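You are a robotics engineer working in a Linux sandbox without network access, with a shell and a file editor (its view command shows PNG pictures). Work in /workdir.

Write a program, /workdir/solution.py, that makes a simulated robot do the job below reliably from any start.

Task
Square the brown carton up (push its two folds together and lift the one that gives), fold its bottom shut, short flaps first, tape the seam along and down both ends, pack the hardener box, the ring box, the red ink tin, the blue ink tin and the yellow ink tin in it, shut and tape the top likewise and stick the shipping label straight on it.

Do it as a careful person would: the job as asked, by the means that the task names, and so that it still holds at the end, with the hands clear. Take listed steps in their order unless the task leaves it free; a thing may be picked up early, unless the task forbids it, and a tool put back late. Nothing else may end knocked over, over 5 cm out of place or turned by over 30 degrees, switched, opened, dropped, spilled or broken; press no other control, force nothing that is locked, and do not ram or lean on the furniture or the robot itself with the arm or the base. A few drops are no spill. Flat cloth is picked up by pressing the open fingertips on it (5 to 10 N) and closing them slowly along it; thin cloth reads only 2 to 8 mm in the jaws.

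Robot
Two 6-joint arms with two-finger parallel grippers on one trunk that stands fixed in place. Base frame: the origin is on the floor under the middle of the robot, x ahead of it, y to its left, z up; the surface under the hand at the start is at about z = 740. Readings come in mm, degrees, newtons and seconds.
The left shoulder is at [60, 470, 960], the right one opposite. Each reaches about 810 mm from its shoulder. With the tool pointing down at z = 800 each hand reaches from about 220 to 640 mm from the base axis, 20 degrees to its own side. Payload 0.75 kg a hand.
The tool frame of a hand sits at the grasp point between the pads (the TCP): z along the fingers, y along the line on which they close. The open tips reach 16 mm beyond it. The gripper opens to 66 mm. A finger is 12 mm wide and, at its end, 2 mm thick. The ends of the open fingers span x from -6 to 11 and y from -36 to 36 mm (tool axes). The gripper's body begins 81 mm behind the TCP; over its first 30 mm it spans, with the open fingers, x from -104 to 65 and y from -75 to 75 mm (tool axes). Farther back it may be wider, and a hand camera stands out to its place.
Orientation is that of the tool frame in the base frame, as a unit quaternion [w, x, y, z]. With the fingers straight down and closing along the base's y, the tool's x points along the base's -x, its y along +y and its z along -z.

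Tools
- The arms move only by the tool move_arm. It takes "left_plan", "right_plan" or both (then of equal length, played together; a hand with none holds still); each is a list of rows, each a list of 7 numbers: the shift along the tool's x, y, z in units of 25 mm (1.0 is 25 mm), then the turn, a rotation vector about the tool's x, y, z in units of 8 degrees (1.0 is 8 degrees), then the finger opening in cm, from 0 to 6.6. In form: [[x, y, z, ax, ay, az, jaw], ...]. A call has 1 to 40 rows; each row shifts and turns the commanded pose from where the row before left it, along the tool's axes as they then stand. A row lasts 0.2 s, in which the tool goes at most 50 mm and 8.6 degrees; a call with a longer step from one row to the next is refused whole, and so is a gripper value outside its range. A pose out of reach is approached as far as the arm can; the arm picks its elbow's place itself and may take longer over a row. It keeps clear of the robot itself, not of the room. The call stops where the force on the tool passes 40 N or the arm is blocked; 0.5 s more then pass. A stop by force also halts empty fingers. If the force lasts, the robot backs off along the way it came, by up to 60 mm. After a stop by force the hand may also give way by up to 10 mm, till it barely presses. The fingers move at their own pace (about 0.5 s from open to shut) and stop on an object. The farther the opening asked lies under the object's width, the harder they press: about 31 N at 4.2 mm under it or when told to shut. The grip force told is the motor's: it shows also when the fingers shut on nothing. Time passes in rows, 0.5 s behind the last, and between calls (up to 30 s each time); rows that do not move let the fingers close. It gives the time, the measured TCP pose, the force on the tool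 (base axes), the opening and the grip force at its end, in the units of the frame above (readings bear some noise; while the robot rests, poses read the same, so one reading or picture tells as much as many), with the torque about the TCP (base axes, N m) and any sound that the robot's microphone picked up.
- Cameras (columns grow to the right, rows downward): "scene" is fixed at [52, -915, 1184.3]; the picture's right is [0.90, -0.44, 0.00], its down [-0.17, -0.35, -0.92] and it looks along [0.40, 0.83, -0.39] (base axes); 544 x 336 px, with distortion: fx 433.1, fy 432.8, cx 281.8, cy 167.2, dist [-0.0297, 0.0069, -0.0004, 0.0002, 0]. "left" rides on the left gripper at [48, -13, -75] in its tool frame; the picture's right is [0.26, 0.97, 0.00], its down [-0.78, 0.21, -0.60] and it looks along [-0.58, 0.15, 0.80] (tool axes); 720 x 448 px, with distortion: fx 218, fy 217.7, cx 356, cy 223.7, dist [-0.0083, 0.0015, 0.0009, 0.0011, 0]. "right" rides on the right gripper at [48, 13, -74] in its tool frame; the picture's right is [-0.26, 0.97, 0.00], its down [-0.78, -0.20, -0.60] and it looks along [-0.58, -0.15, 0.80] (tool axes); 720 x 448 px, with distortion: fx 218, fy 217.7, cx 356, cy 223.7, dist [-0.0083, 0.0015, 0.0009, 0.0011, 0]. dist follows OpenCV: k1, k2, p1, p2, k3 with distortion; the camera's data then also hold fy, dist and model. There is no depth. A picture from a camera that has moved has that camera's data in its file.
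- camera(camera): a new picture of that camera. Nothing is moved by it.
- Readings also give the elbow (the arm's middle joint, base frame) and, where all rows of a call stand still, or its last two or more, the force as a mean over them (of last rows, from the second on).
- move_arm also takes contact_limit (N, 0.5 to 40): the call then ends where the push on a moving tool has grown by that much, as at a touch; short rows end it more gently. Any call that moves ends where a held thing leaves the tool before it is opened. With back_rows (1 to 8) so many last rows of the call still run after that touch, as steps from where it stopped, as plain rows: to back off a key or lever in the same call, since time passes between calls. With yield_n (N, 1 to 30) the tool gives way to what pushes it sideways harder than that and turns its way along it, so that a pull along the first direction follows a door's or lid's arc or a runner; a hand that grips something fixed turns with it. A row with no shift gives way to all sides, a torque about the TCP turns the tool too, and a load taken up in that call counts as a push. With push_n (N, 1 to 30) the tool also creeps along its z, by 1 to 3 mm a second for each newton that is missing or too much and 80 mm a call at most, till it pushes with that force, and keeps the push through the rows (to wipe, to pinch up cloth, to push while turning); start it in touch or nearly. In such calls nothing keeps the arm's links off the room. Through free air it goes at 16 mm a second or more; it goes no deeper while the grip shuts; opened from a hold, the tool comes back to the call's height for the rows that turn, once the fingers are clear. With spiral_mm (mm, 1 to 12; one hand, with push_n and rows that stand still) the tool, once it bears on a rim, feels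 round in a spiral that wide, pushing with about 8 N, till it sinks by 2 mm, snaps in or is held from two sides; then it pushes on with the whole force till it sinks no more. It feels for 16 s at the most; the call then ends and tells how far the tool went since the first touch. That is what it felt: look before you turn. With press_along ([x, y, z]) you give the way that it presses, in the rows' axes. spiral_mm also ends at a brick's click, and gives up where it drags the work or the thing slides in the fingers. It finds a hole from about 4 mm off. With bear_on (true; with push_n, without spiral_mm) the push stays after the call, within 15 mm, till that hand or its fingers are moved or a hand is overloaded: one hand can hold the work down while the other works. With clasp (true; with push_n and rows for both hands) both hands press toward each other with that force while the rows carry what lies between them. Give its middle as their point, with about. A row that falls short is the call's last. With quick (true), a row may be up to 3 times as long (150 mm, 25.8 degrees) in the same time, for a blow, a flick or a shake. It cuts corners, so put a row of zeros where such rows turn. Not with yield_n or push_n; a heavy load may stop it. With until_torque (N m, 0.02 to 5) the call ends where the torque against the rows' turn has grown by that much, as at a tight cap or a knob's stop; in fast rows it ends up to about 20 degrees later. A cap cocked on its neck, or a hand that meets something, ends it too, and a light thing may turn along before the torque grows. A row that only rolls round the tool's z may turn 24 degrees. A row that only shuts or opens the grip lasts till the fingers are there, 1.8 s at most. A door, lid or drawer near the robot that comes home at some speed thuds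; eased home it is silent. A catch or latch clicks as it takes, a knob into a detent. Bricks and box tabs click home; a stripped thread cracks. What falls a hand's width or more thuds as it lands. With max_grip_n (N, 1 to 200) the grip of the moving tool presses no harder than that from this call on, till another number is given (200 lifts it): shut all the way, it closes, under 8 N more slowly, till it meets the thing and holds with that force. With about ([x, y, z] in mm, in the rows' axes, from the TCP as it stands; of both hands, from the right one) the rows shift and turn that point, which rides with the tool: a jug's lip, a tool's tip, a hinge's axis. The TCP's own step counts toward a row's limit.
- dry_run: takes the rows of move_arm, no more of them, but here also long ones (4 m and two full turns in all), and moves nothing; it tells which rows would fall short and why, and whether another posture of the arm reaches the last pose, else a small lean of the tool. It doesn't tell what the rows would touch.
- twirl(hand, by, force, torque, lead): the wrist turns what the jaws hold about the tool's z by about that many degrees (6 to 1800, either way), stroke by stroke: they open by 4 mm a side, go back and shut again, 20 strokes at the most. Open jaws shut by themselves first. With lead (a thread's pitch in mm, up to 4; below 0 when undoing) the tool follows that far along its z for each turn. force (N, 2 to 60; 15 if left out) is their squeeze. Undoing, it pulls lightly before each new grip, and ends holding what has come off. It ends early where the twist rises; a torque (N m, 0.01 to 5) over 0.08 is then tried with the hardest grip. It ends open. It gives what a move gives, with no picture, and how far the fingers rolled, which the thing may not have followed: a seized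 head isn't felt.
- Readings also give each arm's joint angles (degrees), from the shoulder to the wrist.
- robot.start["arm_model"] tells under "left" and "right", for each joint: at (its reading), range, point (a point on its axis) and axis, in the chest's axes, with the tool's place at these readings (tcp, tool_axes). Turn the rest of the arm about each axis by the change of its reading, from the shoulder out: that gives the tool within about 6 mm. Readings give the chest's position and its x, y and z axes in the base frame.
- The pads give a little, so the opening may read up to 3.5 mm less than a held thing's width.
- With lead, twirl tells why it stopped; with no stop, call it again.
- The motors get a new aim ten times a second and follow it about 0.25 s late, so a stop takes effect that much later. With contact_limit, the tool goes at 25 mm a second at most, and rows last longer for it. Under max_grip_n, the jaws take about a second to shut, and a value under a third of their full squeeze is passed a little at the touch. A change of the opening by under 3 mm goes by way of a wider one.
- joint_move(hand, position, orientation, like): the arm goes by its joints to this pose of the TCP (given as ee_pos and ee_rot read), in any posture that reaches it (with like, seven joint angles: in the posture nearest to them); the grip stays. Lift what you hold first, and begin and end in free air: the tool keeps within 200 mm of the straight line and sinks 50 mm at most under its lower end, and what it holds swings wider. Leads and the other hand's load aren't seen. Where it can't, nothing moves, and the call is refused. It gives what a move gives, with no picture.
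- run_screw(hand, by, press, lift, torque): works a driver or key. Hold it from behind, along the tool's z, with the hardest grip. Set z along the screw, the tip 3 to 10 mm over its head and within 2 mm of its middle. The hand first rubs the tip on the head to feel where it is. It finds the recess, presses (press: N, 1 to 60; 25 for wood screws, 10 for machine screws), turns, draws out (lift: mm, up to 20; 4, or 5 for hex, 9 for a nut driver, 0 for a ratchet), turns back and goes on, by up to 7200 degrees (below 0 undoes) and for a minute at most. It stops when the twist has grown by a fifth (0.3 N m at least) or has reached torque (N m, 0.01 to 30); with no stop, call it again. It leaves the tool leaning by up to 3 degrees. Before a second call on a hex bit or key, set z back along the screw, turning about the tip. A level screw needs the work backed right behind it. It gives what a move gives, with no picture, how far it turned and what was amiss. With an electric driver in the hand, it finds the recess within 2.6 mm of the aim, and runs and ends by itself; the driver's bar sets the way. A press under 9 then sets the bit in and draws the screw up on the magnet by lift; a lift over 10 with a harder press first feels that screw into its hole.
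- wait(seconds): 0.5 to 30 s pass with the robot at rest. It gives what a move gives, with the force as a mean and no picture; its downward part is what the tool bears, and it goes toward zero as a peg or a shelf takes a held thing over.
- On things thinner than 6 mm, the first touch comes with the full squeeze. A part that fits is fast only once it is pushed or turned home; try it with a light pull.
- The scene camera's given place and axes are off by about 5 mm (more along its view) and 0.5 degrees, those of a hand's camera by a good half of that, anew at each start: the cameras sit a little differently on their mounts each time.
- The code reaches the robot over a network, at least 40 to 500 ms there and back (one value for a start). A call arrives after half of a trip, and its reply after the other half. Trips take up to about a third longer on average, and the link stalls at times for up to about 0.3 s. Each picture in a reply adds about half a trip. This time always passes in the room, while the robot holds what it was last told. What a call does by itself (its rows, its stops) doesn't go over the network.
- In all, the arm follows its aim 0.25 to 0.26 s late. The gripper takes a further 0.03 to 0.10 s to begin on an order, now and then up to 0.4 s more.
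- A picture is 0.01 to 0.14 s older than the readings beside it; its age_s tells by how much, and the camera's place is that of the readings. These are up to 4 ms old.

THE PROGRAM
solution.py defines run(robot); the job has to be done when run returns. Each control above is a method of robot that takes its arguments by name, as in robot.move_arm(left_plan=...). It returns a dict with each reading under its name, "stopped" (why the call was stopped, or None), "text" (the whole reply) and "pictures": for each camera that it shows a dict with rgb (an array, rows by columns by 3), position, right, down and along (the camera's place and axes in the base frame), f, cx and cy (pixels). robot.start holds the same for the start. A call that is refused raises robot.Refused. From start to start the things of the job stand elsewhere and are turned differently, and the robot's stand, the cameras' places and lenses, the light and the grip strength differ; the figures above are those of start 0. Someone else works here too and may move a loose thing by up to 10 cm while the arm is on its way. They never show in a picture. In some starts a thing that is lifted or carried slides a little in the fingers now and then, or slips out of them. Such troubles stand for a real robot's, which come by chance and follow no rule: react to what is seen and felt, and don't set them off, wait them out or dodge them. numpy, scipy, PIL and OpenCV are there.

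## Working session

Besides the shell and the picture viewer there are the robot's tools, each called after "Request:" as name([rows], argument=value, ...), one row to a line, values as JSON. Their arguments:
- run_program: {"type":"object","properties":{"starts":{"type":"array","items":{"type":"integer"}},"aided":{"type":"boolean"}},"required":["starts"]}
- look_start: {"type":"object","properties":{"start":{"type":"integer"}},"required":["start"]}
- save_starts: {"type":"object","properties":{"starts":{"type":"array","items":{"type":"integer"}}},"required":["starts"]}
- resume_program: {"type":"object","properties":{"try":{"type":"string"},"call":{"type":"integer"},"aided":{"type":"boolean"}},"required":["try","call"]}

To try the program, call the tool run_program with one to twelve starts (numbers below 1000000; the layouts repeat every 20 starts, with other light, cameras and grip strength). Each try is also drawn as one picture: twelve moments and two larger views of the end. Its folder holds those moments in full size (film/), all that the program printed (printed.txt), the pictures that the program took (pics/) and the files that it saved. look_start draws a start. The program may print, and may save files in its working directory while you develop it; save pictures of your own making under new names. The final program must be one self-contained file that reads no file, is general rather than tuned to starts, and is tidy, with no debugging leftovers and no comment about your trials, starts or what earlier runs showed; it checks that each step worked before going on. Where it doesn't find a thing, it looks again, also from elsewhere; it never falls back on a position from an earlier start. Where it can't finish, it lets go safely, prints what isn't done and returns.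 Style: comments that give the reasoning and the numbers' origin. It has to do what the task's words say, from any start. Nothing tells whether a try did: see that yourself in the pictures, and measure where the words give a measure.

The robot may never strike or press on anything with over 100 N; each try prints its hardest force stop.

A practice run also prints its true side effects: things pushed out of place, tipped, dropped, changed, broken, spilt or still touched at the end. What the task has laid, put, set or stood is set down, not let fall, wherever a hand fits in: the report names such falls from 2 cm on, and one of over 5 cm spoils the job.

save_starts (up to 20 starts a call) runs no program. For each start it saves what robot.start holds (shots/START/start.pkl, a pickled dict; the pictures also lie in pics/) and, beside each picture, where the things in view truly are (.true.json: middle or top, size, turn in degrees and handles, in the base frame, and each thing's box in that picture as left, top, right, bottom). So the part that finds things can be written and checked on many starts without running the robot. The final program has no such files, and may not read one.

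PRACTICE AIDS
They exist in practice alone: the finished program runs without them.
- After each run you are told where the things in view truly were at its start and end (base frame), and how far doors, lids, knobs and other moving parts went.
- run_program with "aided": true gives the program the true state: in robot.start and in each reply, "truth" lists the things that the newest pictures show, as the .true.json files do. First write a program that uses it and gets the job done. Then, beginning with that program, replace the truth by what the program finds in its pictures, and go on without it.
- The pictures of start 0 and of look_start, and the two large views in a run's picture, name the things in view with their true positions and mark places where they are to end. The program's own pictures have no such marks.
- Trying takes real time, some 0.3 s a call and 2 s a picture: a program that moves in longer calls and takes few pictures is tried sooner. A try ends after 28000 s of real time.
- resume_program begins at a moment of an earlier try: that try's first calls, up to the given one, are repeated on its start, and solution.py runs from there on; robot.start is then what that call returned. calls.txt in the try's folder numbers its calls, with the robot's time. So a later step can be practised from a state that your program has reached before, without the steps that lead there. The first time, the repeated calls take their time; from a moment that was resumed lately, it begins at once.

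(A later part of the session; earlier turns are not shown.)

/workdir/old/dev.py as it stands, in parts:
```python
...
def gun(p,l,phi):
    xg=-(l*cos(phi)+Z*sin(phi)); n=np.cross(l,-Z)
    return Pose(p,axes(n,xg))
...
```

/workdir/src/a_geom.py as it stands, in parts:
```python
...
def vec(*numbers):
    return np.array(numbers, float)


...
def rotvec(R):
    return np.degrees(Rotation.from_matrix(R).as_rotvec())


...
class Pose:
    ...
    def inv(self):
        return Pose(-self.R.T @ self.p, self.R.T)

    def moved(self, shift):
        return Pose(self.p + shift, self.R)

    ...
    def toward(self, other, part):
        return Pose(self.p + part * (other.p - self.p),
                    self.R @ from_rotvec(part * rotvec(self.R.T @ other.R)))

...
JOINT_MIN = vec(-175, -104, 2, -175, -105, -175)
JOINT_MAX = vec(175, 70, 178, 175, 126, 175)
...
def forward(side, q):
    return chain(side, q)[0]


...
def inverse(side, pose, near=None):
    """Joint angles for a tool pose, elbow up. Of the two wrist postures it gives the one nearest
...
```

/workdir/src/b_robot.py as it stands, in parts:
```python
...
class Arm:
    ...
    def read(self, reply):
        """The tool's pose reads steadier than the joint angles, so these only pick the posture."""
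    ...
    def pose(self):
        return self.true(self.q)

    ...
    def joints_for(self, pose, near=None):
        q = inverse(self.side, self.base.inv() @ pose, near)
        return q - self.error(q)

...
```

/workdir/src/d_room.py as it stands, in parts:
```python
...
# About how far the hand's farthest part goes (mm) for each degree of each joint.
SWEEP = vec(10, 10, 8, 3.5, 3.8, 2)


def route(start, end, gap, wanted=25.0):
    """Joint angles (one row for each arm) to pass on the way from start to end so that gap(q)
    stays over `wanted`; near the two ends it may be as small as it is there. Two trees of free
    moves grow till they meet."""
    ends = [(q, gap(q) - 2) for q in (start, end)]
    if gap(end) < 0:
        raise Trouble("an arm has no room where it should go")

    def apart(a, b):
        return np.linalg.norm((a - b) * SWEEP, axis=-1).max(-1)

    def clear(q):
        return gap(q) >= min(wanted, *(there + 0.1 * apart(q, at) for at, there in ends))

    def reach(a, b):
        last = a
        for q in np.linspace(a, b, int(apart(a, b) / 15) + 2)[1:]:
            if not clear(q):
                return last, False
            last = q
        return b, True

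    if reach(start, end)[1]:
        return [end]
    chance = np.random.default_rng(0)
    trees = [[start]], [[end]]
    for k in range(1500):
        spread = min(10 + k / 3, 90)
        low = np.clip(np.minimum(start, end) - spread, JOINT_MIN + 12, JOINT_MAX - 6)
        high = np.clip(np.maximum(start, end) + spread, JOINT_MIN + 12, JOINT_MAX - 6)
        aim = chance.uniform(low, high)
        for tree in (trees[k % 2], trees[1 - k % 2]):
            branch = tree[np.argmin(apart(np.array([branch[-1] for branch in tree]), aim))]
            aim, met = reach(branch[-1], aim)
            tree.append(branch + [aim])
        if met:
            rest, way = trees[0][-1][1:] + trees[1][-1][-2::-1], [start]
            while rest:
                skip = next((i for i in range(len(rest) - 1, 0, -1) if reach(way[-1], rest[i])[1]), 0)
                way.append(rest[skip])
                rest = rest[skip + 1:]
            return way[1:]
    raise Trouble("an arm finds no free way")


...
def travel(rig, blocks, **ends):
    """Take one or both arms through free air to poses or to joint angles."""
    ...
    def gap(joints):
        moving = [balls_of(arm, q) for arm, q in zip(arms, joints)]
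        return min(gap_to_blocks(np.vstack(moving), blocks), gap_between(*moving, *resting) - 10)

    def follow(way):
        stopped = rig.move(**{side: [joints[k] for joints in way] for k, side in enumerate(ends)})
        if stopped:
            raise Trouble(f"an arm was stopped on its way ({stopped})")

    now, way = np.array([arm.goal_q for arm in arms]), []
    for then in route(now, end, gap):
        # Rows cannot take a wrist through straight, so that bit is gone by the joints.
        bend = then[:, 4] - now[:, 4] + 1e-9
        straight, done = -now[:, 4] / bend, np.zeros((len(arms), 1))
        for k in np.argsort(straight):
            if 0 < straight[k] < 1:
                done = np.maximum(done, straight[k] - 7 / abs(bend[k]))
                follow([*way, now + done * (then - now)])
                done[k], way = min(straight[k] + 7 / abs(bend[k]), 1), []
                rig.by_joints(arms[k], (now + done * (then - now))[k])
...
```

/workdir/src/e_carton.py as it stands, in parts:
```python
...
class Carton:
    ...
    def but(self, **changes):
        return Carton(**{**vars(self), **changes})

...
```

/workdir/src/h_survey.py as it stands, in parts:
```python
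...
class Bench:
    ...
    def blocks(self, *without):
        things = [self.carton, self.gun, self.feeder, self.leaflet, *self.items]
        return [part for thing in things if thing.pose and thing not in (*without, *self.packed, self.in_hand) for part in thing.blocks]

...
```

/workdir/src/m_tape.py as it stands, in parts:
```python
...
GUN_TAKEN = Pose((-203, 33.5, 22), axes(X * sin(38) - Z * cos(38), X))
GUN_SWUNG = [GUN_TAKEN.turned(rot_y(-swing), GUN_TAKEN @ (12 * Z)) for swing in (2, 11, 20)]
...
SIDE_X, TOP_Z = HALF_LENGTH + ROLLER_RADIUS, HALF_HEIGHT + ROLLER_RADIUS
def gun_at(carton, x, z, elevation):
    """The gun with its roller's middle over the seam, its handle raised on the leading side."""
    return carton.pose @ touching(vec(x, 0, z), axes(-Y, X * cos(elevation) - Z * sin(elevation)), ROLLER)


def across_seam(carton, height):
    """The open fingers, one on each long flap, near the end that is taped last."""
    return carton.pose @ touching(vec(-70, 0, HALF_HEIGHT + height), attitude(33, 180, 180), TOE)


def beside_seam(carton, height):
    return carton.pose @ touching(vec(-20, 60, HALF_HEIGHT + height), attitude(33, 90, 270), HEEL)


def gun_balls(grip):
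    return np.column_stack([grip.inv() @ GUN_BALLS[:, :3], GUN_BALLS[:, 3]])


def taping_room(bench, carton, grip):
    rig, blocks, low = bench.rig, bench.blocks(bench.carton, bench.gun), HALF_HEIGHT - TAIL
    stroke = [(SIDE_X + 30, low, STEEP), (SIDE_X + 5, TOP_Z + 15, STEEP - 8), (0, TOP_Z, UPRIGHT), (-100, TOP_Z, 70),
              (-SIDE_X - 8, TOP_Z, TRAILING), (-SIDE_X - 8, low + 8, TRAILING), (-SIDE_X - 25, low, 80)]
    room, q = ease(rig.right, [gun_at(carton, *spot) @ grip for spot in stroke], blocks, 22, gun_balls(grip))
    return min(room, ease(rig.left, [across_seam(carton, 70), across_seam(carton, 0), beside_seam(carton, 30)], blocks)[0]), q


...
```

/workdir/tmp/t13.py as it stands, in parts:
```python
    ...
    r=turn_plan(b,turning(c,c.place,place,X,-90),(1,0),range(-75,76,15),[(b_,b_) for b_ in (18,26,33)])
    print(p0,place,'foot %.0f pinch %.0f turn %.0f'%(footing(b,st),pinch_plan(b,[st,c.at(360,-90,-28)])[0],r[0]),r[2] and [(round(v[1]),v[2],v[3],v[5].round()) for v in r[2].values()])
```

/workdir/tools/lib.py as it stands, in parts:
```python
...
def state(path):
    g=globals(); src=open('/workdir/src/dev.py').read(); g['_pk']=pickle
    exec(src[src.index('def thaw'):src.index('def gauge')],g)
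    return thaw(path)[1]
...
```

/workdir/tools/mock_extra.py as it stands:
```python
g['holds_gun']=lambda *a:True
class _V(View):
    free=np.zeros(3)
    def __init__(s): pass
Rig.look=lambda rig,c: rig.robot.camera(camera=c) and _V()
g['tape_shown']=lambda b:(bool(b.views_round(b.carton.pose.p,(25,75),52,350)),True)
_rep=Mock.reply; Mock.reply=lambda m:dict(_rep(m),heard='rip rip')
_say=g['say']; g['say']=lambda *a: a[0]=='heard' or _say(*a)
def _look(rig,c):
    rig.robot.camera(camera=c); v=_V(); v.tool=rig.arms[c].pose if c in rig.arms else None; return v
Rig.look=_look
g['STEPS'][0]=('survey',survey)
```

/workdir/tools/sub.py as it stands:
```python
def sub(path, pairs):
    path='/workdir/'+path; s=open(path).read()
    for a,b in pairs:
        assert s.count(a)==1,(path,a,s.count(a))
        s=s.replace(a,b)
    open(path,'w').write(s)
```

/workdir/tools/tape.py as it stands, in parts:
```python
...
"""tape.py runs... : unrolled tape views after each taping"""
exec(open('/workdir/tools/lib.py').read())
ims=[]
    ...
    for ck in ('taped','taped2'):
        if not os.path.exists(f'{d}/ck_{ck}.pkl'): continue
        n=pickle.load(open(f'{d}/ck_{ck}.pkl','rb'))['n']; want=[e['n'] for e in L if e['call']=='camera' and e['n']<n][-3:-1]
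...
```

View /workdir/tmp/m.png

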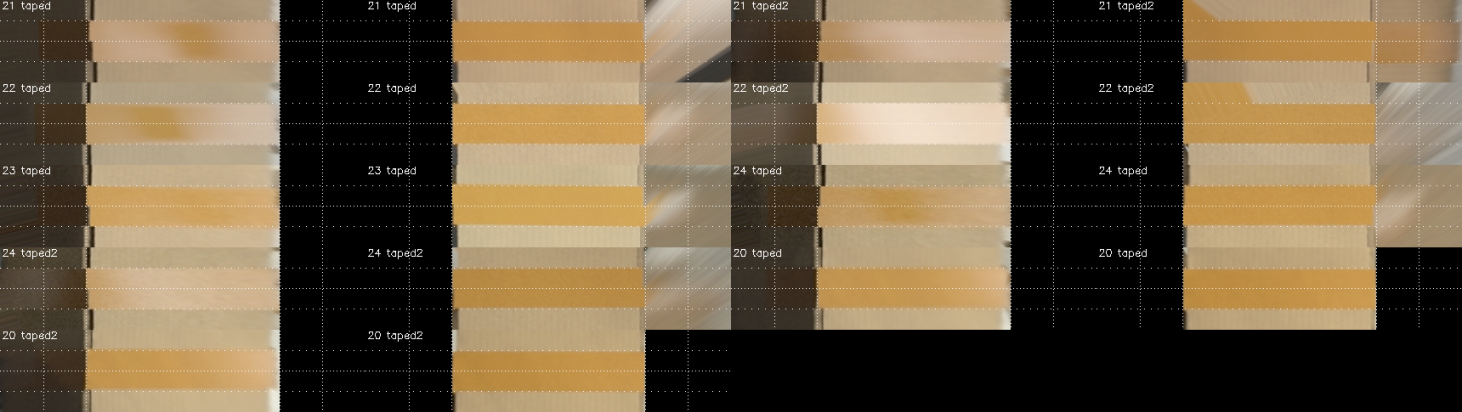

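```bash
cd /workdir && cat tools/mock.py tools/mockall.sh build.sh final.sh
```

```text
#!/usr/bin/env python3
"""mock.py starts... : run solution.py on a purely kinematic robot with blind perception."""
import re,sys,os,pickle,json,glob,time
os.environ['OMP_NUM_THREADS']='1'
os.makedirs('/workdir/tmp/mock',exist_ok=True); os.chdir('/workdir/tmp/mock')
g={'__name__':'sol'}; exec(compile(open('/workdir/solution.py').read(),'/workdir/solution.py','exec'),g); g['MOCK']=True; globals().update({k:v for k,v in g.items() if not k.startswith('__')})
class Mock:
    class Refused(Exception): pass
    def __init__(self,s):
        self.start=pickle.load(open(f'/workdir/shots/{s}/start.pkl','rb')); self.t=0; self.pics=0; self.calls=0
        self.q={k:np.delete(self.start[k+'_joint angles'],2) for k in SIDES}; self.aim={k:Arm(k,self.start).aim for k in SIDES}; self.w={k:66 for k in SIDES}
        if g.get('RESUME'):
            d,dev=thaw(g['RESUME'])
            for k,a in dev['rig'].arms.items(): self.q[k]=a.q; self.aim[k]=a.aim; self.w[k]=a.width
    def reply(self):
        r=dict(self.start,stopped=None,text='',pictures={},time=self.t)
        for k in SIDES:
            P=forward(k,self.q[k]); r[k+'_ee_pos']=P.p; r[k+'_ee_rot']=np.roll(Rotation.from_matrix(P.R).as_quat(),1)
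            r[k+'_joint angles']=list(np.insert(self.q[k],2,0)); r[k+'_width']=self.w[k]; r[k+'_mean force']=[0,0,0]
        return r
    def move_arm(self,**kw):
        for k in SIDES:
            if k+'_plan' in kw: self.q[k]=DEV['rig'].arms[k].goal_q; self.w[k]=kw[k+'_plan'][-1][6]*10
        self.t+=0.8+0.2*len(kw.get('left_plan') or kw['right_plan']); self.calls+=1
        return self.reply()
    def joint_move(self,hand,like,**k): self.q[hand]=np.delete(like,2); self.t+=1; return self.reply()
    def wait(self,seconds): self.t+=seconds; return self.reply()
    def camera(self,camera): self.pics+=1; return dict(self.reply(),pictures={camera:self.start['pictures'][camera]})
def survey(b):
    D=pickle.load(open(f'/workdir/tmp/things{s}.pkl','rb')); b.table=Pose(*D['table']); b.carton.pose=on_table(*pickle.load(open(f'/workdir/tmp/cal{s}.pkl','rb'))['flat'])
    D['hardener box'],D['ring box']=D['h'],D['r']
    for t in (b.gun,b.feeder,b.leaflet,*b.items): t.pose=Pose(*D[t.name])
    travel(b.rig,UNKNOWN,**{k:Pose(v[-1][:3],attitude(*v[-1][3:])) for k,v in SURVEY.items()})
Bench.survey=survey; g['fit']=lambda parts,start,*a,**k:(np.array(start,float),1.0); g['holds']=lambda *a:True
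Rig.look=lambda rig,c: rig.robot.camera(camera=c) and None
exec(open('/workdir/tools/mock_extra.py').read())
quiet='-q' in sys.argv
if quiet:
    def note(what,vals):
        if what!='look' and ' ' in what and isinstance(vals[0],float) and vals[0]<6 and vals[0]!=1: print('    low:',what,'%.1f'%vals[0])
    g['note']=note; g['say']=lambda *a:'line ' in str(a[0]) and print('    ERR',' '.join(re.findall(r'in (\w+)\n',a[0])),a[0].strip().split('\n')[-1],*a[1:])
for s in [int(a) for a in sys.argv[1:] if a!='-q'] or [4]:
    m=Mock(s); t=time.time(); g['run'](m); print(s,'mock: robot time %.0f s, %d calls, %d pics, cpu %.1f s'%(m.t,m.calls,m.pics,time.time()-t),flush=True)
#!/bin/bash
cd /workdir; (python3 tools/mock.py -q 0 1 2 3 4 5 6 7 8 9 > tmp/a.txt & python3 tools/mock.py -q 10 11 12 13 14 15 16 17 18 19 > tmp/b.txt; wait)
cat tmp/a.txt tmp/b.txt | grep -v '^  File\|^    [~a-km-z^]\|^$\|^ *[~^]' | sed 's/mock: robot time//; s/^    low: //' | awk '{printf "%s%s", $0, (/cpu/ ? "\n" : "; ")}'
#!/bin/bash
# build.sh exp/foo.py : library parts + dev wrapper + experiment -> solution.py
cd /workdir; cat src/[a-c]_*.py $(ls src/[d-y]_*.py 2>/dev/null) src/dev.py "$@" > solution.py; python3 -m py_compile solution.py
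#!/bin/bash
# final.sh : the clean program -> solution.py
cd /workdir; cat src/[a-y]_*.py | grep -vE '^\s*(note|tell|trace|ishow|gshow|lshow|say|checkpoint)\(.*\)$' > solution.py
python3 -m py_compile solution.py; grep -nE '\b(note|tell|trace|ishow|gshow|lshow|say|checkpoint)\(' solution.py; python3 -m pyflakes solution.py 2>/dev/null; wc -l solution.py
```

```bash
cd /workdir && cat > tools/routes.py <<'EOF'
#!/usr/bin/env python3
"""routes.py : gun routes (there and back) for checkpoints"""
exec(open('/workdir/tools/lib.py').read())
import time
def note(*a): pass
def tell(*a): pass
def probe(b,starts,ends,blocks):
    rig=b.rig; arms=[rig.arms[s] for s in ends]
    for s,q in starts.items(): rig.arms[s].q=rig.arms[s].goal_q=q
    ways=[]
    r0=route
    def spy(*a,**k):
        w=r0(*a,**k); ways.append([a[0],*w]); raise StopIteration
    globals()['route']=spy
    t=time.time()
    try: travel(rig,blocks,**ends)
    except StopIteration: pass
    finally: globals()['route']=r0
    W=np.array(ways[0]); k=list(ends).index('right')
    Q=np.vstack([np.linspace(a,c,30) for a,c in zip(W[:,k],W[1:,k])]); P=[forward('right',q) for q in Q]
    G=[p@b.gun_grip.inv() for p in P]
    print('   n',len(W)-1,'cpu %.1f'%(time.time()-t),'zmax %.0f'%max(p.p[2] for p in P),'len %.0f'%sum(np.linalg.norm(a.p-c.p) for a,c in zip(P,P[1:])),'turn %.0f'%sum(np.linalg.norm(rotvec(a.R.T@c.R)) for a,c in zip(P,P[1:])),'gun up min %.2f'%min(g.R[2,2] for g in G),'q5',Q[:,4].min().round())
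    if '-v' in sys.argv:
        for w in W: print('      ',w.round().tolist(),forward('right',w[k]).p.round())
for d in sorted(glob.glob('/workdir/runs/064*'))+sorted(glob.glob('/workdir/runs/063*')):
  for ck in ('long','long2')[:1]:
    D=state(os.path.basename(d)+f'/ck_{ck}.pkl'); b=D['bench']; rig=b.rig; c=b.carton; R=rig.right; L=rig.left
    b.gun_grip=GUN_SWUNG[2]; R.held=gun_balls(b.gun_grip); R.jaw=0; R.width=22; L.jaw=L.width=66
    home=R.joints_for((b.gun.pose@GUN_TAKEN).moved(120*Z))
    print(os.path.basename(d),ck,c.place,b.gun.place)
    q=taping_room(b,c,b.gun_grip)[1]
    probe(b,dict(right=home),dict(left=across_seam(c,85),right=q),b.blocks(b.gun))
    b.carton=c.but(upper=[90]*4)
    probe(b,dict(right=R.joints_for(gun_at(c,-SIDE_X-60,TOP_Z+55,80)@b.gun_grip,q),left=L.joints_for(beside_seam(c,60))),dict(right=home),b.blocks(b.gun))
EOF
python3 tools/routes.py -v
```

```text
064_start21 long [367.3 -89.5 -26.9] [ 631.2 -473.1   14. ]
   n 2 cpu 0.1 zmax 1345 len 940 turn 228 gun up min -0.20 q5 16.0
       [[59.0, -11.0, 101.0, 2.0, 50.0, -3.0], [-12.0, -3.0, 140.0, 63.0, 16.0, 94.0]] [ 424. -493.  885.]
       [[78.0, -19.0, 95.0, -27.0, 75.0, 28.0], [-5.0, 9.0, 46.0, 21.0, 59.0, 50.0]] [ 593. -458. 1345.]
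       [[72.0, 29.0, 61.0, -25.0, 70.0, 53.0], [24.0, 30.0, 53.0, 23.0, 75.0, -40.0]] [ 554. -171. 1060.]
   n 3 cpu 0.2 zmax 1399 len 1240 turn 260 gun up min -0.26 q5 16.0
       [[81.0, 14.0, 50.0, -17.0, 86.0, 8.0]] [ 199.   10. 1200.]
       [[48.0, -1.0, 78.0, -14.0, 77.0, 51.0]] [ 388. -181. 1155.]
       [[12.0, 3.0, 42.0, -16.0, 67.0, 67.0]] [ 527. -424. 1399.]
       [[-12.0, -3.0, 140.0, 63.0, 16.0, 94.0]] [ 424. -493.  885.]
064_start22 long [357.9 -88.9 -28.7] [ 584.6 -474.3   15. ]
   n 2 cpu 0.2 zmax 1341 len 950 turn 234 gun up min -0.20 q5 22.0
       [[59.0, -12.0, 102.0, 2.0, 50.0, -3.0], [-17.0, -8.0, 147.0, 71.0, 22.0, 89.0]] [ 385. -492.  885.]
       [[80.0, -21.0, 97.0, -29.0, 70.0, 27.0], [-9.0, 5.0, 52.0, 21.0, 59.0, 47.0]] [ 572. -485. 1341.]
       [[75.0, 28.0, 63.0, -27.0, 64.0, 50.0], [24.0, 26.0, 60.0, 23.0, 72.0, -39.0]] [ 542. -176. 1060.]
   n 3 cpu 0.1 zmax 1418 len 1262 turn 266 gun up min -0.24 q5 22.0
       [[79.0, 16.0, 47.0, -16.0, 91.0, 14.0]] [ 208.    2. 1195.]
       [[53.0, -5.0, 81.0, -12.0, 84.0, 53.0]] [ 325. -180. 1156.]
       [[8.0, 0.0, 40.0, -13.0, 72.0, 66.0]] [ 497. -455. 1418.]
       [[-17.0, -8.0, 147.0, 71.0, 22.0, 89.0]] [ 385. -492.  885.]
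064_start23 long [366.7 -86.8 -31.9] [ 702.4 -556.7   13.9]
   n 3 cpu 0.4 zmax 1348 len 1231 turn 264 gun up min 0.00 q5 29.0
       [[59.0, -12.0, 102.0, 2.0, 50.0, -3.0], [-24.0, 13.0, 119.0, 55.0, 29.0, 101.0]] [ 497. -575.  883.]
       [[61.0, 34.0, 55.0, 7.0, 52.0, 44.0], [-37.0, 13.0, 54.0, 48.0, 34.0, 65.0]] [ 577. -757. 1348.]
       [[98.0, -34.0, 110.0, -12.0, 30.0, 6.0], [-13.0, 1.0, 67.0, 31.0, 95.0, 24.0]] [ 466. -454. 1209.]
       [[72.0, 25.0, 67.0, -22.0, 62.0, 42.0], [23.0, 25.0, 61.0, 22.0, 70.0, -37.0]] [ 546. -184. 1060.]
   n 3 cpu 0.4 zmax 1519 len 1916 turn 296 gun up min -0.49 q5 29.0
       [[79.0, 21.0, 40.0, -19.0, 94.0, 16.0]] [ 219.   13. 1196.]
       [[59.0, 6.0, 37.0, 41.0, 44.0, 34.0]] [ 225.  -22. 1504.]
       [[-41.0, 11.0, 30.0, 35.0, 39.0, 83.0]] [ 480. -737. 1519.]
       [[-24.0, 13.0, 119.0, 55.0, 29.0, 101.0]] [ 497. -575.  883.]
064_start24 long [356.4 -91.2 -28.6] [ 558.6 -549.3   10.4]
   n 2 cpu 0.2 zmax 1336 len 1023 turn 236 gun up min -0.21 q5 28.0
       [[60.0, -13.0, 103.0, 2.0, 50.0, -3.0], [-32.0, -9.0, 148.0, 68.0, 28.0, 81.0]] [ 358. -550.  883.]
       [[80.0, -21.0, 97.0, -29.0, 73.0, 26.0], [-19.0, 4.0, 53.0, 21.0, 61.0, 42.0]] [ 553. -576. 1336.]
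       [[75.0, 28.0, 63.0, -27.0, 68.0, 49.0], [24.0, 25.0, 60.0, 23.0, 71.0, -39.0]] [ 541. -178. 1060.]
   n 3 cpu 0.1 zmax 1411 len 1314 turn 266 gun up min -0.30 q5 28.0
       [[80.0, 15.0, 49.0, -17.0, 90.0, 13.0]] [ 200.    2. 1196.]
       [[61.0, 1.0, 73.0, -11.0, 86.0, 39.0]] [ 299. -120. 1160.]
       [[-2.0, -1.0, 42.0, -15.0, 73.0, 60.0]] [ 486. -537. 1411.]
       [[-32.0, -9.0, 148.0, 68.0, 28.0, 81.0]] [ 358. -550.  883.]
063_start20 long [373.7 -86.8 -28.2] [ 618.8 -577.8   26.8]
   n 2 cpu 0.1 zmax 1247 len 975 turn 219 gun up min -0.10 q5 45.0
       [[58.0, -11.0, 101.0, 2.0, 50.0, -3.0], [-43.0, 12.0, 121.0, 54.0, 45.0, 71.0]] [ 421. -651.  882.]
       [[76.0, -19.0, 95.0, -22.0, 71.0, 26.0], [-27.0, 18.0, 44.0, 19.0, 68.0, 36.0]] [ 586. -673. 1247.]
       [[70.0, 27.0, 63.0, -20.0, 65.0, 49.0], [23.0, 30.0, 52.0, 23.0, 75.0, -39.0]] [ 559. -172. 1060.]
   n 3 cpu 0.3 zmax 1389 len 1721 turn 260 gun up min -0.07 q5 45.0
       [[78.0, 15.0, 48.0, -16.0, 86.0, 9.0]] [ 215.   12. 1203.]
       [[87.0, 18.0, 26.0, 45.0, 72.0, 78.0]] [ -48.   36. 1389.]
       [[4.0, 18.0, 37.0, 72.0, 83.0, 77.0]] [ 497. -247. 1360.]
       [[-43.0, 12.0, 121.0, 54.0, 45.0, 71.0]] [ 421. -651.  882.]
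```

```bash
cd /workdir && cat > tmp/e.py <<'EOF'
exec(open('tools/sub.py').read())
sub('src/d_room.py',[
('''def route(start, end, gap, wanted=25.0):
    """Joint angles (one row for each arm) to pass on the way from start to end so that gap(q)
    stays over `wanted`; near the two ends it may be as small as it is there. Two trees of free
    moves grow till they meet."""''','''def route(start, end, gap, detours, wanted=25.0):
    """Joint angles (one row for each arm) to pass on the way from start to end so that gap(q)
    stays over `wanted`; near the two ends it may be as small as it is there. If neither the
    straight way nor one of the detours is free, two trees of free moves grow till they meet."""'''),
('''    if reach(start, end)[1]:
        return [end]
''','''    for way in ([], *detours):
        if all(map(clear, way)) and all(reach(a, b)[1] for a, b in zip([start, *way], [*way, end])):
            return [*way, end]
'''),
('''        low = np.clip(np.minimum(start, end) - spread, JOINT_MIN + 12, JOINT_MAX - 6)
        high = np.clip(np.maximum(start, end) + spread, JOINT_MIN + 12, JOINT_MAX - 6)
        aim = chance.uniform(low, high)
''','''        aim = chance.uniform(in_range(np.minimum(start, end) - spread), in_range(np.maximum(start, end) + spread))
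'''),
('''SWEEP = vec(10, 10, 8, 3.5, 3.8, 2)

''','''SWEEP = vec(10, 10, 8, 3.5, 3.8, 2)


def in_range(q):
    return np.clip(q, JOINT_MIN + 14, JOINT_MAX - 6)

'''),
('''    now, way = np.array([arm.goal_q for arm in arms]), []
    for then in route(now, end, gap):
''','''    def raised(joints, height):
        return in_range([inverse(arm.side, forward(arm.side, q).moved(height * Z), q) for arm, q in zip(arms, joints)])

    now, way = np.array([arm.goal_q for arm in arms]), []
    detours = [[raised(joints, height) for joints, height in zip((now, end), heights) if height]
               for heights in sorted(product((0, 60, 130, 220), repeat=2), key=sum)[1:]]
    for then in route(now, end, gap, detours):
''')])
EOF
python3 tmp/e.py; python3 tools/routes.py -v
```

```text
064_start21 long [367.3 -89.5 -26.9] [ 631.2 -473.1   14. ]
   n 2 cpu 0.3 zmax 1345 len 940 turn 228 gun up min -0.20 q5 16.0
       [[59.0, -11.0, 101.0, 2.0, 50.0, -3.0], [-12.0, -3.0, 140.0, 63.0, 16.0, 94.0]] [ 424. -493.  885.]
       [[78.0, -19.0, 95.0, -27.0, 75.0, 28.0], [-5.0, 9.0, 46.0, 21.0, 59.0, 50.0]] [ 593. -458. 1345.]
       [[72.0, 29.0, 61.0, -25.0, 70.0, 53.0], [24.0, 30.0, 53.0, 23.0, 75.0, -40.0]] [ 554. -171. 1060.]
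   n 3 cpu 0.4 zmax 1399 len 1240 turn 260 gun up min -0.26 q5 16.0
       [[81.0, 14.0, 50.0, -17.0, 86.0, 8.0]] [ 199.   10. 1200.]
       [[48.0, -1.0, 78.0, -14.0, 77.0, 51.0]] [ 388. -181. 1155.]
       [[12.0, 3.0, 42.0, -16.0, 67.0, 67.0]] [ 527. -424. 1399.]
       [[-12.0, -3.0, 140.0, 63.0, 16.0, 94.0]] [ 424. -493.  885.]
064_start22 long [357.9 -88.9 -28.7] [ 584.6 -474.3   15. ]
   n 3 cpu 0.5 zmax 1149 len 677 turn 241 gun up min -0.00 q5 22.0
       [[59.0, -12.0, 102.0, 2.0, 50.0, -3.0], [-17.0, -8.0, 147.0, 71.0, 22.0, 89.0]] [ 385. -492.  885.]
       [[59.0, 12.0, 24.0, 2.0, 104.0, -2.0], [-17.0, -28.0, 116.0, 24.0, 60.0, 146.0]] [ 385. -492. 1105.]
       [[75.0, 30.0, 49.0, -25.0, 76.0, 45.0], [24.0, 29.0, 42.0, 22.0, 85.0, -34.0]] [ 542. -176. 1120.]
       [[75.0, 28.0, 63.0, -27.0, 64.0, 50.0], [24.0, 26.0, 60.0, 23.0, 72.0, -39.0]] [ 542. -176. 1060.]
   n 3 cpu 0.3 zmax 1418 len 1262 turn 266 gun up min -0.24 q5 22.0
       [[79.0, 16.0, 47.0, -16.0, 91.0, 14.0]] [ 208.    2. 1195.]
       [[53.0, -5.0, 81.0, -12.0, 84.0, 53.0]] [ 325. -180. 1156.]
       [[8.0, 0.0, 40.0, -13.0, 72.0, 66.0]] [ 497. -455. 1418.]
       [[-17.0, -8.0, 147.0, 71.0, 22.0, 89.0]] [ 385. -492.  885.]
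064_start23 long [366.7 -86.8 -31.9] [ 702.4 -556.7   13.9]
   n 3 cpu 0.2 zmax 1123 len 697 turn 229 gun up min -0.00 q5 29.0
       [[59.0, -12.0, 102.0, 2.0, 50.0, -3.0], [-24.0, 13.0, 119.0, 55.0, 29.0, 101.0]] [ 497. -575.  883.]
       [[59.0, 12.0, 23.0, 2.0, 105.0, -1.0], [-24.0, -2.0, 92.0, 27.0, 62.0, 139.0]] [ 497. -575. 1103.]
       [[72.0, 27.0, 53.0, -20.0, 73.0, 37.0], [23.0, 28.0, 44.0, 21.0, 83.0, -32.0]] [ 546. -184. 1120.]
       [[72.0, 25.0, 67.0, -22.0, 62.0, 42.0], [23.0, 25.0, 61.0, 22.0, 70.0, -37.0]] [ 546. -184. 1060.]
   n 3 cpu 0.6 zmax 1519 len 1910 turn 295 gun up min -0.47 q5 29.0
       [[79.0, 21.0, 40.0, -19.0, 94.0, 16.0]] [ 219.   13. 1196.]
       [[59.0, 6.0, 39.0, 41.0, 44.0, 34.0]] [ 229.  -16. 1493.]
       [[-41.0, 11.0, 30.0, 35.0, 39.0, 83.0]] [ 480. -737. 1519.]
       [[-24.0, 13.0, 119.0, 55.0, 29.0, 101.0]] [ 497. -575.  883.]
064_start24 long [356.4 -91.2 -28.6] [ 558.6 -549.3   10.4]
   n 2 cpu 0.1 zmax 1060 len 528 turn 225 gun up min 0.00 q5 28.0
       [[60.0, -13.0, 103.0, 2.0, 50.0, -3.0], [-32.0, -9.0, 148.0, 68.0, 28.0, 81.0]] [ 358. -550.  883.]
       [[60.0, -12.0, 90.0, 2.0, 61.0, -3.0], [-32.0, -20.0, 143.0, 47.0, 37.0, 106.0]] [ 358. -550.  943.]
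       [[75.0, 28.0, 63.0, -27.0, 68.0, 49.0], [24.0, 25.0, 60.0, 23.0, 71.0, -39.0]] [ 541. -178. 1060.]
   n 3 cpu 0.2 zmax 1251 len 961 turn 253 gun up min 0.04 q5 28.0
       [[80.0, 15.0, 49.0, -17.0, 90.0, 13.0]] [ 200.    2. 1196.]
       [[80.0, 26.0, 16.0, -19.0, 115.0, 5.0]] [ 194.  -32. 1251.]
       [[-32.0, -29.0, 117.0, 29.0, 65.0, 134.0]] [ 358. -550. 1103.]
       [[-32.0, -9.0, 148.0, 68.0, 28.0, 81.0]] [ 358. -550.  883.]
063_start20 long [373.7 -86.8 -28.2] [ 618.8 -577.8   26.8]
   n 2 cpu 0.3 zmax 1247 len 975 turn 219 gun up min -0.10 q5 45.0
       [[58.0, -11.0, 101.0, 2.0, 50.0, -3.0], [-43.0, 12.0, 121.0, 54.0, 45.0, 71.0]] [ 421. -651.  882.]
       [[76.0, -19.0, 95.0, -22.0, 71.0, 26.0], [-27.0, 18.0, 44.0, 19.0, 68.0, 36.0]] [ 586. -673. 1247.]
       [[70.0, 27.0, 63.0, -20.0, 65.0, 49.0], [23.0, 30.0, 52.0, 23.0, 75.0, -39.0]] [ 559. -172. 1060.]
   n 3 cpu 0.2 zmax 1255 len 1035 turn 227 gun up min -0.02 q5 45.0
       [[78.0, 15.0, 48.0, -16.0, 86.0, 9.0]] [ 215.   12. 1203.]
       [[78.0, 26.0, 16.0, -17.0, 111.0, 1.0]] [ 208.  -23. 1255.]
       [[-43.0, -1.0, 109.0, 40.0, 62.0, 94.0]] [ 421. -651. 1012.]
       [[-43.0, 12.0, 121.0, 54.0, 45.0, 71.0]] [ 421. -651.  882.]
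```

```bash
cd /workdir && cat > tmp/e.py <<'EOF'
exec(open('tools/sub.py').read())
sub('src/d_room.py',[
('''    def raised(joints, height):
        return in_range([inverse(arm.side, forward(arm.side, q).moved(height * Z), q) for arm, q in zip(arms, joints)])

    now, way = np.array([arm.goal_q for arm in arms]), []
    detours = [[raised(joints, height) for joints, height in zip((now, end), heights) if height]
               for heights in sorted(product((0, 60, 130, 220), repeat=2), key=sum)[1:]]
''','''    def above_line(part, height):
        return in_range([inverse(side, forward(side, a).toward(forward(side, b), part).moved(height * Z), a + part * (b - a))
                         for side, a, b in zip(ends, now, end)])

    now, way = np.array([arm.goal_q for arm in arms]), []
    detours = [[above_line(part, height) for part in parts]
               for height in (0, 50, 100, 160, 230) for parts in ((0.5,), (0.25,), (0.75,), (0.25, 0.75), (0, 1))]
''')])
EOF
python3 tmp/e.py; python3 tools/routes.py -v
```

```text
064_start21 long [367.3 -89.5 -26.9] [ 631.2 -473.1   14. ]
   n 2 cpu 0.3 zmax 1092 len 509 turn 435 gun up min -0.07 q5 16.0
       [[59.0, -11.0, 101.0, 2.0, 50.0, -3.0], [-12.0, -3.0, 140.0, 63.0, 16.0, 94.0]] [ 424. -493.  885.]
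       [[64.0, 5.0, 54.0, -7.0, 84.0, 11.0], [7.0, -10.0, 100.0, 4.0, 63.0, -156.0]] [ 456. -413. 1089.]
       [[72.0, 29.0, 61.0, -25.0, 70.0, 53.0], [24.0, 30.0, 53.0, 23.0, 75.0, -40.0]] [ 554. -171. 1060.]
   n 3 cpu 0.6 zmax 1399 len 1240 turn 260 gun up min -0.26 q5 16.0
       [[81.0, 14.0, 50.0, -17.0, 86.0, 8.0]] [ 199.   10. 1200.]
       [[48.0, -1.0, 78.0, -14.0, 77.0, 51.0]] [ 388. -181. 1155.]
       [[12.0, 3.0, 42.0, -16.0, 67.0, 67.0]] [ 527. -424. 1399.]
       [[-12.0, -3.0, 140.0, 63.0, 16.0, 94.0]] [ 424. -493.  885.]
064_start22 long [357.9 -88.9 -28.7] [ 584.6 -474.3   15. ]
   n 3 cpu 0.3 zmax 1137 len 614 turn 232 gun up min 0.00 q5 22.0
       [[59.0, -12.0, 102.0, 2.0, 50.0, -3.0], [-17.0, -8.0, 147.0, 71.0, 22.0, 89.0]] [ 385. -492.  885.]
       [[59.0, -9.0, 80.0, 2.0, 69.0, -3.0], [-17.0, -23.0, 136.0, 35.0, 38.0, 130.0]] [ 385. -492.  985.]
       [[75.0, 34.0, 33.0, -24.0, 86.0, 40.0], [24.0, 41.0, 16.0, 22.0, 102.0, -27.0]] [ 541. -177. 1132.]
       [[75.0, 28.0, 63.0, -27.0, 64.0, 50.0], [24.0, 26.0, 60.0, 23.0, 72.0, -39.0]] [ 542. -176. 1060.]
   n 3 cpu 0.4 zmax 1418 len 1262 turn 266 gun up min -0.24 q5 22.0
       [[79.0, 16.0, 47.0, -16.0, 91.0, 14.0]] [ 208.    2. 1195.]
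       [[53.0, -5.0, 81.0, -12.0, 84.0, 53.0]] [ 325. -180. 1156.]
       [[8.0, 0.0, 40.0, -13.0, 72.0, 66.0]] [ 497. -455. 1418.]
       [[-17.0, -8.0, 147.0, 71.0, 22.0, 89.0]] [ 385. -492.  885.]
064_start23 long [366.7 -86.8 -31.9] [ 702.4 -556.7   13.9]
   n 3 cpu 0.6 zmax 1348 len 1231 turn 264 gun up min 0.00 q5 29.0
       [[59.0, -12.0, 102.0, 2.0, 50.0, -3.0], [-24.0, 13.0, 119.0, 55.0, 29.0, 101.0]] [ 497. -575.  883.]
       [[61.0, 34.0, 55.0, 7.0, 52.0, 44.0], [-37.0, 13.0, 54.0, 48.0, 34.0, 65.0]] [ 577. -757. 1348.]
       [[98.0, -34.0, 110.0, -12.0, 30.0, 6.0], [-13.0, 1.0, 67.0, 31.0, 95.0, 24.0]] [ 466. -454. 1209.]
       [[72.0, 25.0, 67.0, -22.0, 62.0, 42.0], [23.0, 25.0, 61.0, 22.0, 70.0, -37.0]] [ 546. -184. 1060.]
   n 3 cpu 0.7 zmax 1519 len 1910 turn 295 gun up min -0.47 q5 29.0
       [[79.0, 21.0, 40.0, -19.0, 94.0, 16.0]] [ 219.   13. 1196.]
       [[59.0, 6.0, 39.0, 41.0, 44.0, 34.0]] [ 229.  -16. 1493.]
       [[-41.0, 11.0, 30.0, 35.0, 39.0, 83.0]] [ 480. -737. 1519.]
       [[-24.0, 13.0, 119.0, 55.0, 29.0, 101.0]] [ 497. -575.  883.]
064_start24 long [356.4 -91.2 -28.6] [ 558.6 -549.3   10.4]
   n 2 cpu 0.1 zmax 1060 len 463 turn 292 gun up min 0.00 q5 28.0
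       [[60.0, -13.0, 103.0, 2.0, 50.0, -3.0], [-32.0, -9.0, 148.0, 68.0, 28.0, 81.0]] [ 358. -550.  883.]
       [[73.0, 16.0, 78.0, -24.0, 59.0, 41.0], [19.0, 11.0, 87.0, 16.0, 63.0, -79.0]] [ 495. -271. 1016.]
       [[75.0, 28.0, 63.0, -27.0, 68.0, 49.0], [24.0, 25.0, 60.0, 23.0, 71.0, -39.0]] [ 541. -178. 1060.]
   n 3 cpu 0.2 zmax 1218 len 737 turn 427 gun up min -0.04 q5 28.0
       [[80.0, 15.0, 49.0, -17.0, 90.0, 13.0]] [ 200.    2. 1196.]
       [[69.0, -6.0, 70.0, -15.0, 92.0, -28.0]] [ 239. -136. 1218.]
       [[12.0, -39.0, 129.0, 2.0, 57.0, -145.0]] [ 319. -412. 1061.]
       [[-32.0, -9.0, 148.0, 68.0, 28.0, 81.0]] [ 358. -550.  883.]
063_start20 long [373.7 -86.8 -28.2] [ 618.8 -577.8   26.8]
   n 2 cpu 0.1 zmax 1060 len 545 turn 284 gun up min -0.00 q5 45.0
       [[58.0, -11.0, 101.0, 2.0, 50.0, -3.0], [-43.0, 12.0, 121.0, 54.0, 45.0, 71.0]] [ 421. -651.  882.]
       [[69.0, 16.0, 77.0, -17.0, 58.0, 40.0], [14.0, 15.0, 82.0, 19.0, 66.0, -88.0]] [ 524. -292. 1015.]
       [[70.0, 27.0, 63.0, -20.0, 65.0, 49.0], [23.0, 30.0, 52.0, 23.0, 75.0, -39.0]] [ 559. -172. 1060.]
   n 2 cpu 0.2 zmax 1205 len 845 turn 361 gun up min -0.02 q5 45.0
       [[78.0, 15.0, 48.0, -16.0, 86.0, 9.0]] [ 215.   12. 1203.]
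       [[29.0, -29.0, 107.0, 2.0, 72.0, -108.0]] [ 318. -320. 1143.]
       [[-43.0, 12.0, 121.0, 54.0, 45.0, 71.0]] [ 421. -651.  882.]
```

```bash
cd /workdir && cat > tmp/e.py <<'EOF'
exec(open('tools/sub.py').read())
sub('src/d_room.py',[
('''    def above_line(part, height):
        return in_range([inverse(side, forward(side, a).toward(forward(side, b), part).moved(height * Z), a + part * (b - a))
                         for side, a, b in zip(ends, now, end)])

''',''),
('''    detours = [[above_line(part, height) for part in parts]
               for height in (0, 50, 100, 160, 230) for parts in ((0.5,), (0.25,), (0.75,), (0.25, 0.75), (0, 1))]
''',''),
('route(now, end, gap, detours)','route(now, end, gap)'),
('''def route(start, end, gap, detours, wanted=25.0):
    """Joint angles (one row for each arm) to pass on the way from start to end so that gap(q)
    stays over `wanted`; near the two ends it may be as small as it is there. If neither the
    straight way nor one of the detours is free, two trees of free moves grow till they meet."""''','''def route(start, end, gap, wanted=25.0):
    """Joint angles (one row for each arm) to pass on the way from start to end so that gap(q)
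    stays over `wanted`; near the two ends it may be as small as it is there. Two trees of free
    moves grow till they meet, and the way through them is then pulled tight, joint by joint."""'''),
('''    for way in ([], *detours):
        if all(map(clear, way)) and all(reach(a, b)[1] for a, b in zip([start, *way], [*way, end])):
            return [*way, end]
''','''    def tightened(way):
        for part, k, joint in product((0.7, 0.4), range(1, len(way) - 1), np.ndindex(start.shape)):
            before, trial, after = way[k - 1], way[k].copy(), way[k + 1]
            slack = (before + after - 2 * trial)[joint] / 2
            trial[joint] += part * slack
            if abs(slack) > 8 and clear(trial) and reach(trial, before)[1] and reach(trial, after)[1]:
                way[k] = trial
        return way

    if reach(start, end)[1]:
        return [end]
'''),
('''            return way[1:]
''','''            return tightened(way)[1:]
''')])
EOF
python3 tmp/e.py; python3 tools/routes.py -v
```

```text
064_start21 long [367.3 -89.5 -26.9] [ 631.2 -473.1   14. ]
   n 2 cpu 0.7 zmax 1236 len 701 turn 220 gun up min -0.15 q5 16.0
       [[59.0, -11.0, 101.0, 2.0, 50.0, -3.0], [-12.0, -3.0, 140.0, 63.0, 16.0, 94.0]] [ 424. -493.  885.]
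       [[69.0, 4.0, 85.0, -16.0, 65.0, 28.0], [3.0, 9.0, 66.0, 37.0, 50.0, 34.0]] [ 609. -354. 1236.]
       [[72.0, 29.0, 61.0, -25.0, 70.0, 53.0], [24.0, 30.0, 53.0, 23.0, 75.0, -40.0]] [ 554. -171. 1060.]
   n 3 cpu 0.3 zmax 1239 len 978 turn 240 gun up min -0.01 q5 16.0
       [[81.0, 14.0, 50.0, -17.0, 86.0, 8.0]] [ 199.   10. 1200.]
       [[48.0, -1.0, 78.0, -14.0, 77.0, 51.0]] [ 388. -181. 1155.]
       [[12.0, 3.0, 69.0, 0.0, 53.0, 67.0]] [ 573. -363. 1239.]
       [[-12.0, -3.0, 140.0, 63.0, 16.0, 94.0]] [ 424. -493.  885.]
064_start22 long [357.9 -88.9 -28.7] [ 584.6 -474.3   15. ]
   n 2 cpu 0.8 zmax 1065 len 478 turn 221 gun up min -0.01 q5 22.0
       [[59.0, -12.0, 102.0, 2.0, 50.0, -3.0], [-17.0, -8.0, 147.0, 71.0, 22.0, 89.0]] [ 385. -492.  885.]
       [[71.0, 3.0, 87.0, -17.0, 61.0, 27.0], [0.0, 5.0, 94.0, 31.0, 50.0, 32.0]] [ 546. -390. 1060.]
       [[75.0, 28.0, 63.0, -27.0, 64.0, 50.0], [24.0, 26.0, 60.0, 23.0, 72.0, -39.0]] [ 542. -176. 1060.]
   n 3 cpu 0.3 zmax 1208 len 870 turn 234 gun up min 0.05 q5 22.0
       [[79.0, 16.0, 47.0, -16.0, 91.0, 14.0]] [ 208.    2. 1195.]
       [[53.0, -5.0, 81.0, -12.0, 84.0, 53.0]] [ 325. -180. 1156.]
       [[15.0, 0.0, 69.0, 4.0, 72.0, 66.0]] [ 506. -335. 1208.]
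       [[-17.0, -8.0, 147.0, 71.0, 22.0, 89.0]] [ 385. -492.  885.]
064_start23 long [366.7 -86.8 -31.9] [ 702.4 -556.7   13.9]
   n 3 cpu 1.1 zmax 1146 len 666 turn 220 gun up min -0.02 q5 29.0
       [[59.0, -12.0, 102.0, 2.0, 50.0, -3.0], [-24.0, 13.0, 119.0, 55.0, 29.0, 101.0]] [ 497. -575.  883.]
       [[73.0, -6.0, 91.0, -2.0, 44.0, 14.0], [-24.0, 13.0, 81.0, 48.0, 54.0, 65.0]] [ 599. -578. 1099.]
       [[80.0, 2.0, 84.0, -12.0, 46.0, 22.0], [-8.0, 14.0, 67.0, 31.0, 68.0, 17.0]] [ 594. -445. 1146.]
       [[72.0, 25.0, 67.0, -22.0, 62.0, 42.0], [23.0, 25.0, 61.0, 22.0, 70.0, -37.0]] [ 546. -184. 1060.]
   n 3 cpu 0.8 zmax 1527 len 1440 turn 254 gun up min -0.17 q5 29.0
       [[79.0, 21.0, 40.0, -19.0, 94.0, 16.0]] [ 219.   13. 1196.]
       [[51.0, 13.0, 39.0, 30.0, 60.0, 45.0]] [ 328.   -3. 1370.]
       [[-0.0, 11.0, 30.0, 44.0, 39.0, 76.0]] [ 542. -383. 1527.]
       [[-24.0, 13.0, 119.0, 55.0, 29.0, 101.0]] [ 497. -575.  883.]
064_start24 long [356.4 -91.2 -28.6] [ 558.6 -549.3   10.4]
   n 2 cpu 0.8 zmax 1069 len 557 turn 222 gun up min -0.01 q5 28.0
       [[60.0, -13.0, 103.0, 2.0, 50.0, -3.0], [-32.0, -9.0, 148.0, 68.0, 28.0, 81.0]] [ 358. -550.  883.]
       [[71.0, 2.0, 87.0, -18.0, 63.0, 26.0], [-9.0, 4.0, 95.0, 38.0, 53.0, 27.0]] [ 544. -442. 1067.]
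       [[75.0, 28.0, 63.0, -27.0, 68.0, 49.0], [24.0, 25.0, 60.0, 23.0, 71.0, -39.0]] [ 541. -178. 1060.]
   n 3 cpu 0.3 zmax 1230 len 1031 turn 241 gun up min 0.04 q5 28.0
       [[80.0, 15.0, 49.0, -17.0, 90.0, 13.0]] [ 200.    2. 1196.]
       [[61.0, 1.0, 73.0, -11.0, 86.0, 39.0]] [ 299. -120. 1160.]
       [[-2.0, -1.0, 69.0, 3.0, 67.0, 60.0]] [ 535. -482. 1230.]
       [[-32.0, -9.0, 148.0, 68.0, 28.0, 81.0]] [ 358. -550.  883.]
063_start20 long [373.7 -86.8 -28.2] [ 618.8 -577.8   26.8]
   n 2 cpu 0.6 zmax 1060 len 620 turn 207 gun up min -0.00 q5 45.0
       [[58.0, -11.0, 101.0, 2.0, 50.0, -3.0], [-43.0, 12.0, 121.0, 54.0, 45.0, 71.0]] [ 421. -651.  882.]
       [[68.0, 3.0, 86.0, -13.0, 61.0, 26.0], [-15.0, 18.0, 79.0, 32.0, 62.0, 22.0]] [ 588. -513. 1033.]
       [[70.0, 27.0, 63.0, -20.0, 65.0, 49.0], [23.0, 30.0, 52.0, 23.0, 75.0, -39.0]] [ 559. -172. 1060.]
   n 3 cpu 0.6 zmax 1328 len 1185 turn 228 gun up min -0.03 q5 45.0
       [[78.0, 15.0, 48.0, -16.0, 86.0, 9.0]] [ 215.   12. 1203.]
       [[55.0, 18.0, 38.0, 33.0, 81.0, 47.0]] [ 268.   16. 1276.]
       [[4.0, 18.0, 37.0, 52.0, 75.0, 67.0]] [ 555. -279. 1328.]
       [[-43.0, 12.0, 121.0, 54.0, 45.0, 71.0]] [ 421. -651.  882.]
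```

```bash
cd /workdir && sed -i 's/product((0.7, 0.4), range(1, len(way) - 1)/product((0.5, 1, 0.5, 0.3), range(1, len(way) - 1)/; s/if abs(slack) > 8 and clear/if abs(part * slack) > 3 and clear/' src/d_room.py && python3 tools/routes.py
```

```text
064_start21 long [367.3 -89.5 -26.9] [ 631.2 -473.1   14. ]
   n 2 cpu 1.2 zmax 1060 len 476 turn 219 gun up min -0.01 q5 16.0
   n 3 cpu 0.5 zmax 1200 len 788 turn 232 gun up min -0.01 q5 16.0
064_start22 long [357.9 -88.9 -28.7] [ 584.6 -474.3   15. ]
   n 2 cpu 1.2 zmax 1060 len 451 turn 220 gun up min -0.02 q5 22.0
   n 3 cpu 0.5 zmax 1195 len 727 turn 231 gun up min 0.05 q5 22.0
064_start23 long [366.7 -86.8 -31.9] [ 702.4 -556.7   13.9]
   n 3 cpu 1.7 zmax 1215 len 759 turn 222 gun up min -0.12 q5 29.0
   n 3 cpu 1.0 zmax 1356 len 1298 turn 241 gun up min -0.17 q5 29.0
064_start24 long [356.4 -91.2 -28.6] [ 558.6 -549.3   10.4]
   n 2 cpu 1.3 zmax 1060 len 531 turn 222 gun up min -0.02 q5 28.0
   n 3 cpu 0.5 zmax 1196 len 864 turn 234 gun up min 0.04 q5 28.0
063_start20 long [373.7 -86.8 -28.2] [ 618.8 -577.8   26.8]
   n 2 cpu 1.1 zmax 1060 len 602 turn 206 gun up min -0.00 q5 45.0
   n 3 cpu 0.8 zmax 1308 len 1139 turn 229 gun up min -0.05 q5 45.0
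```

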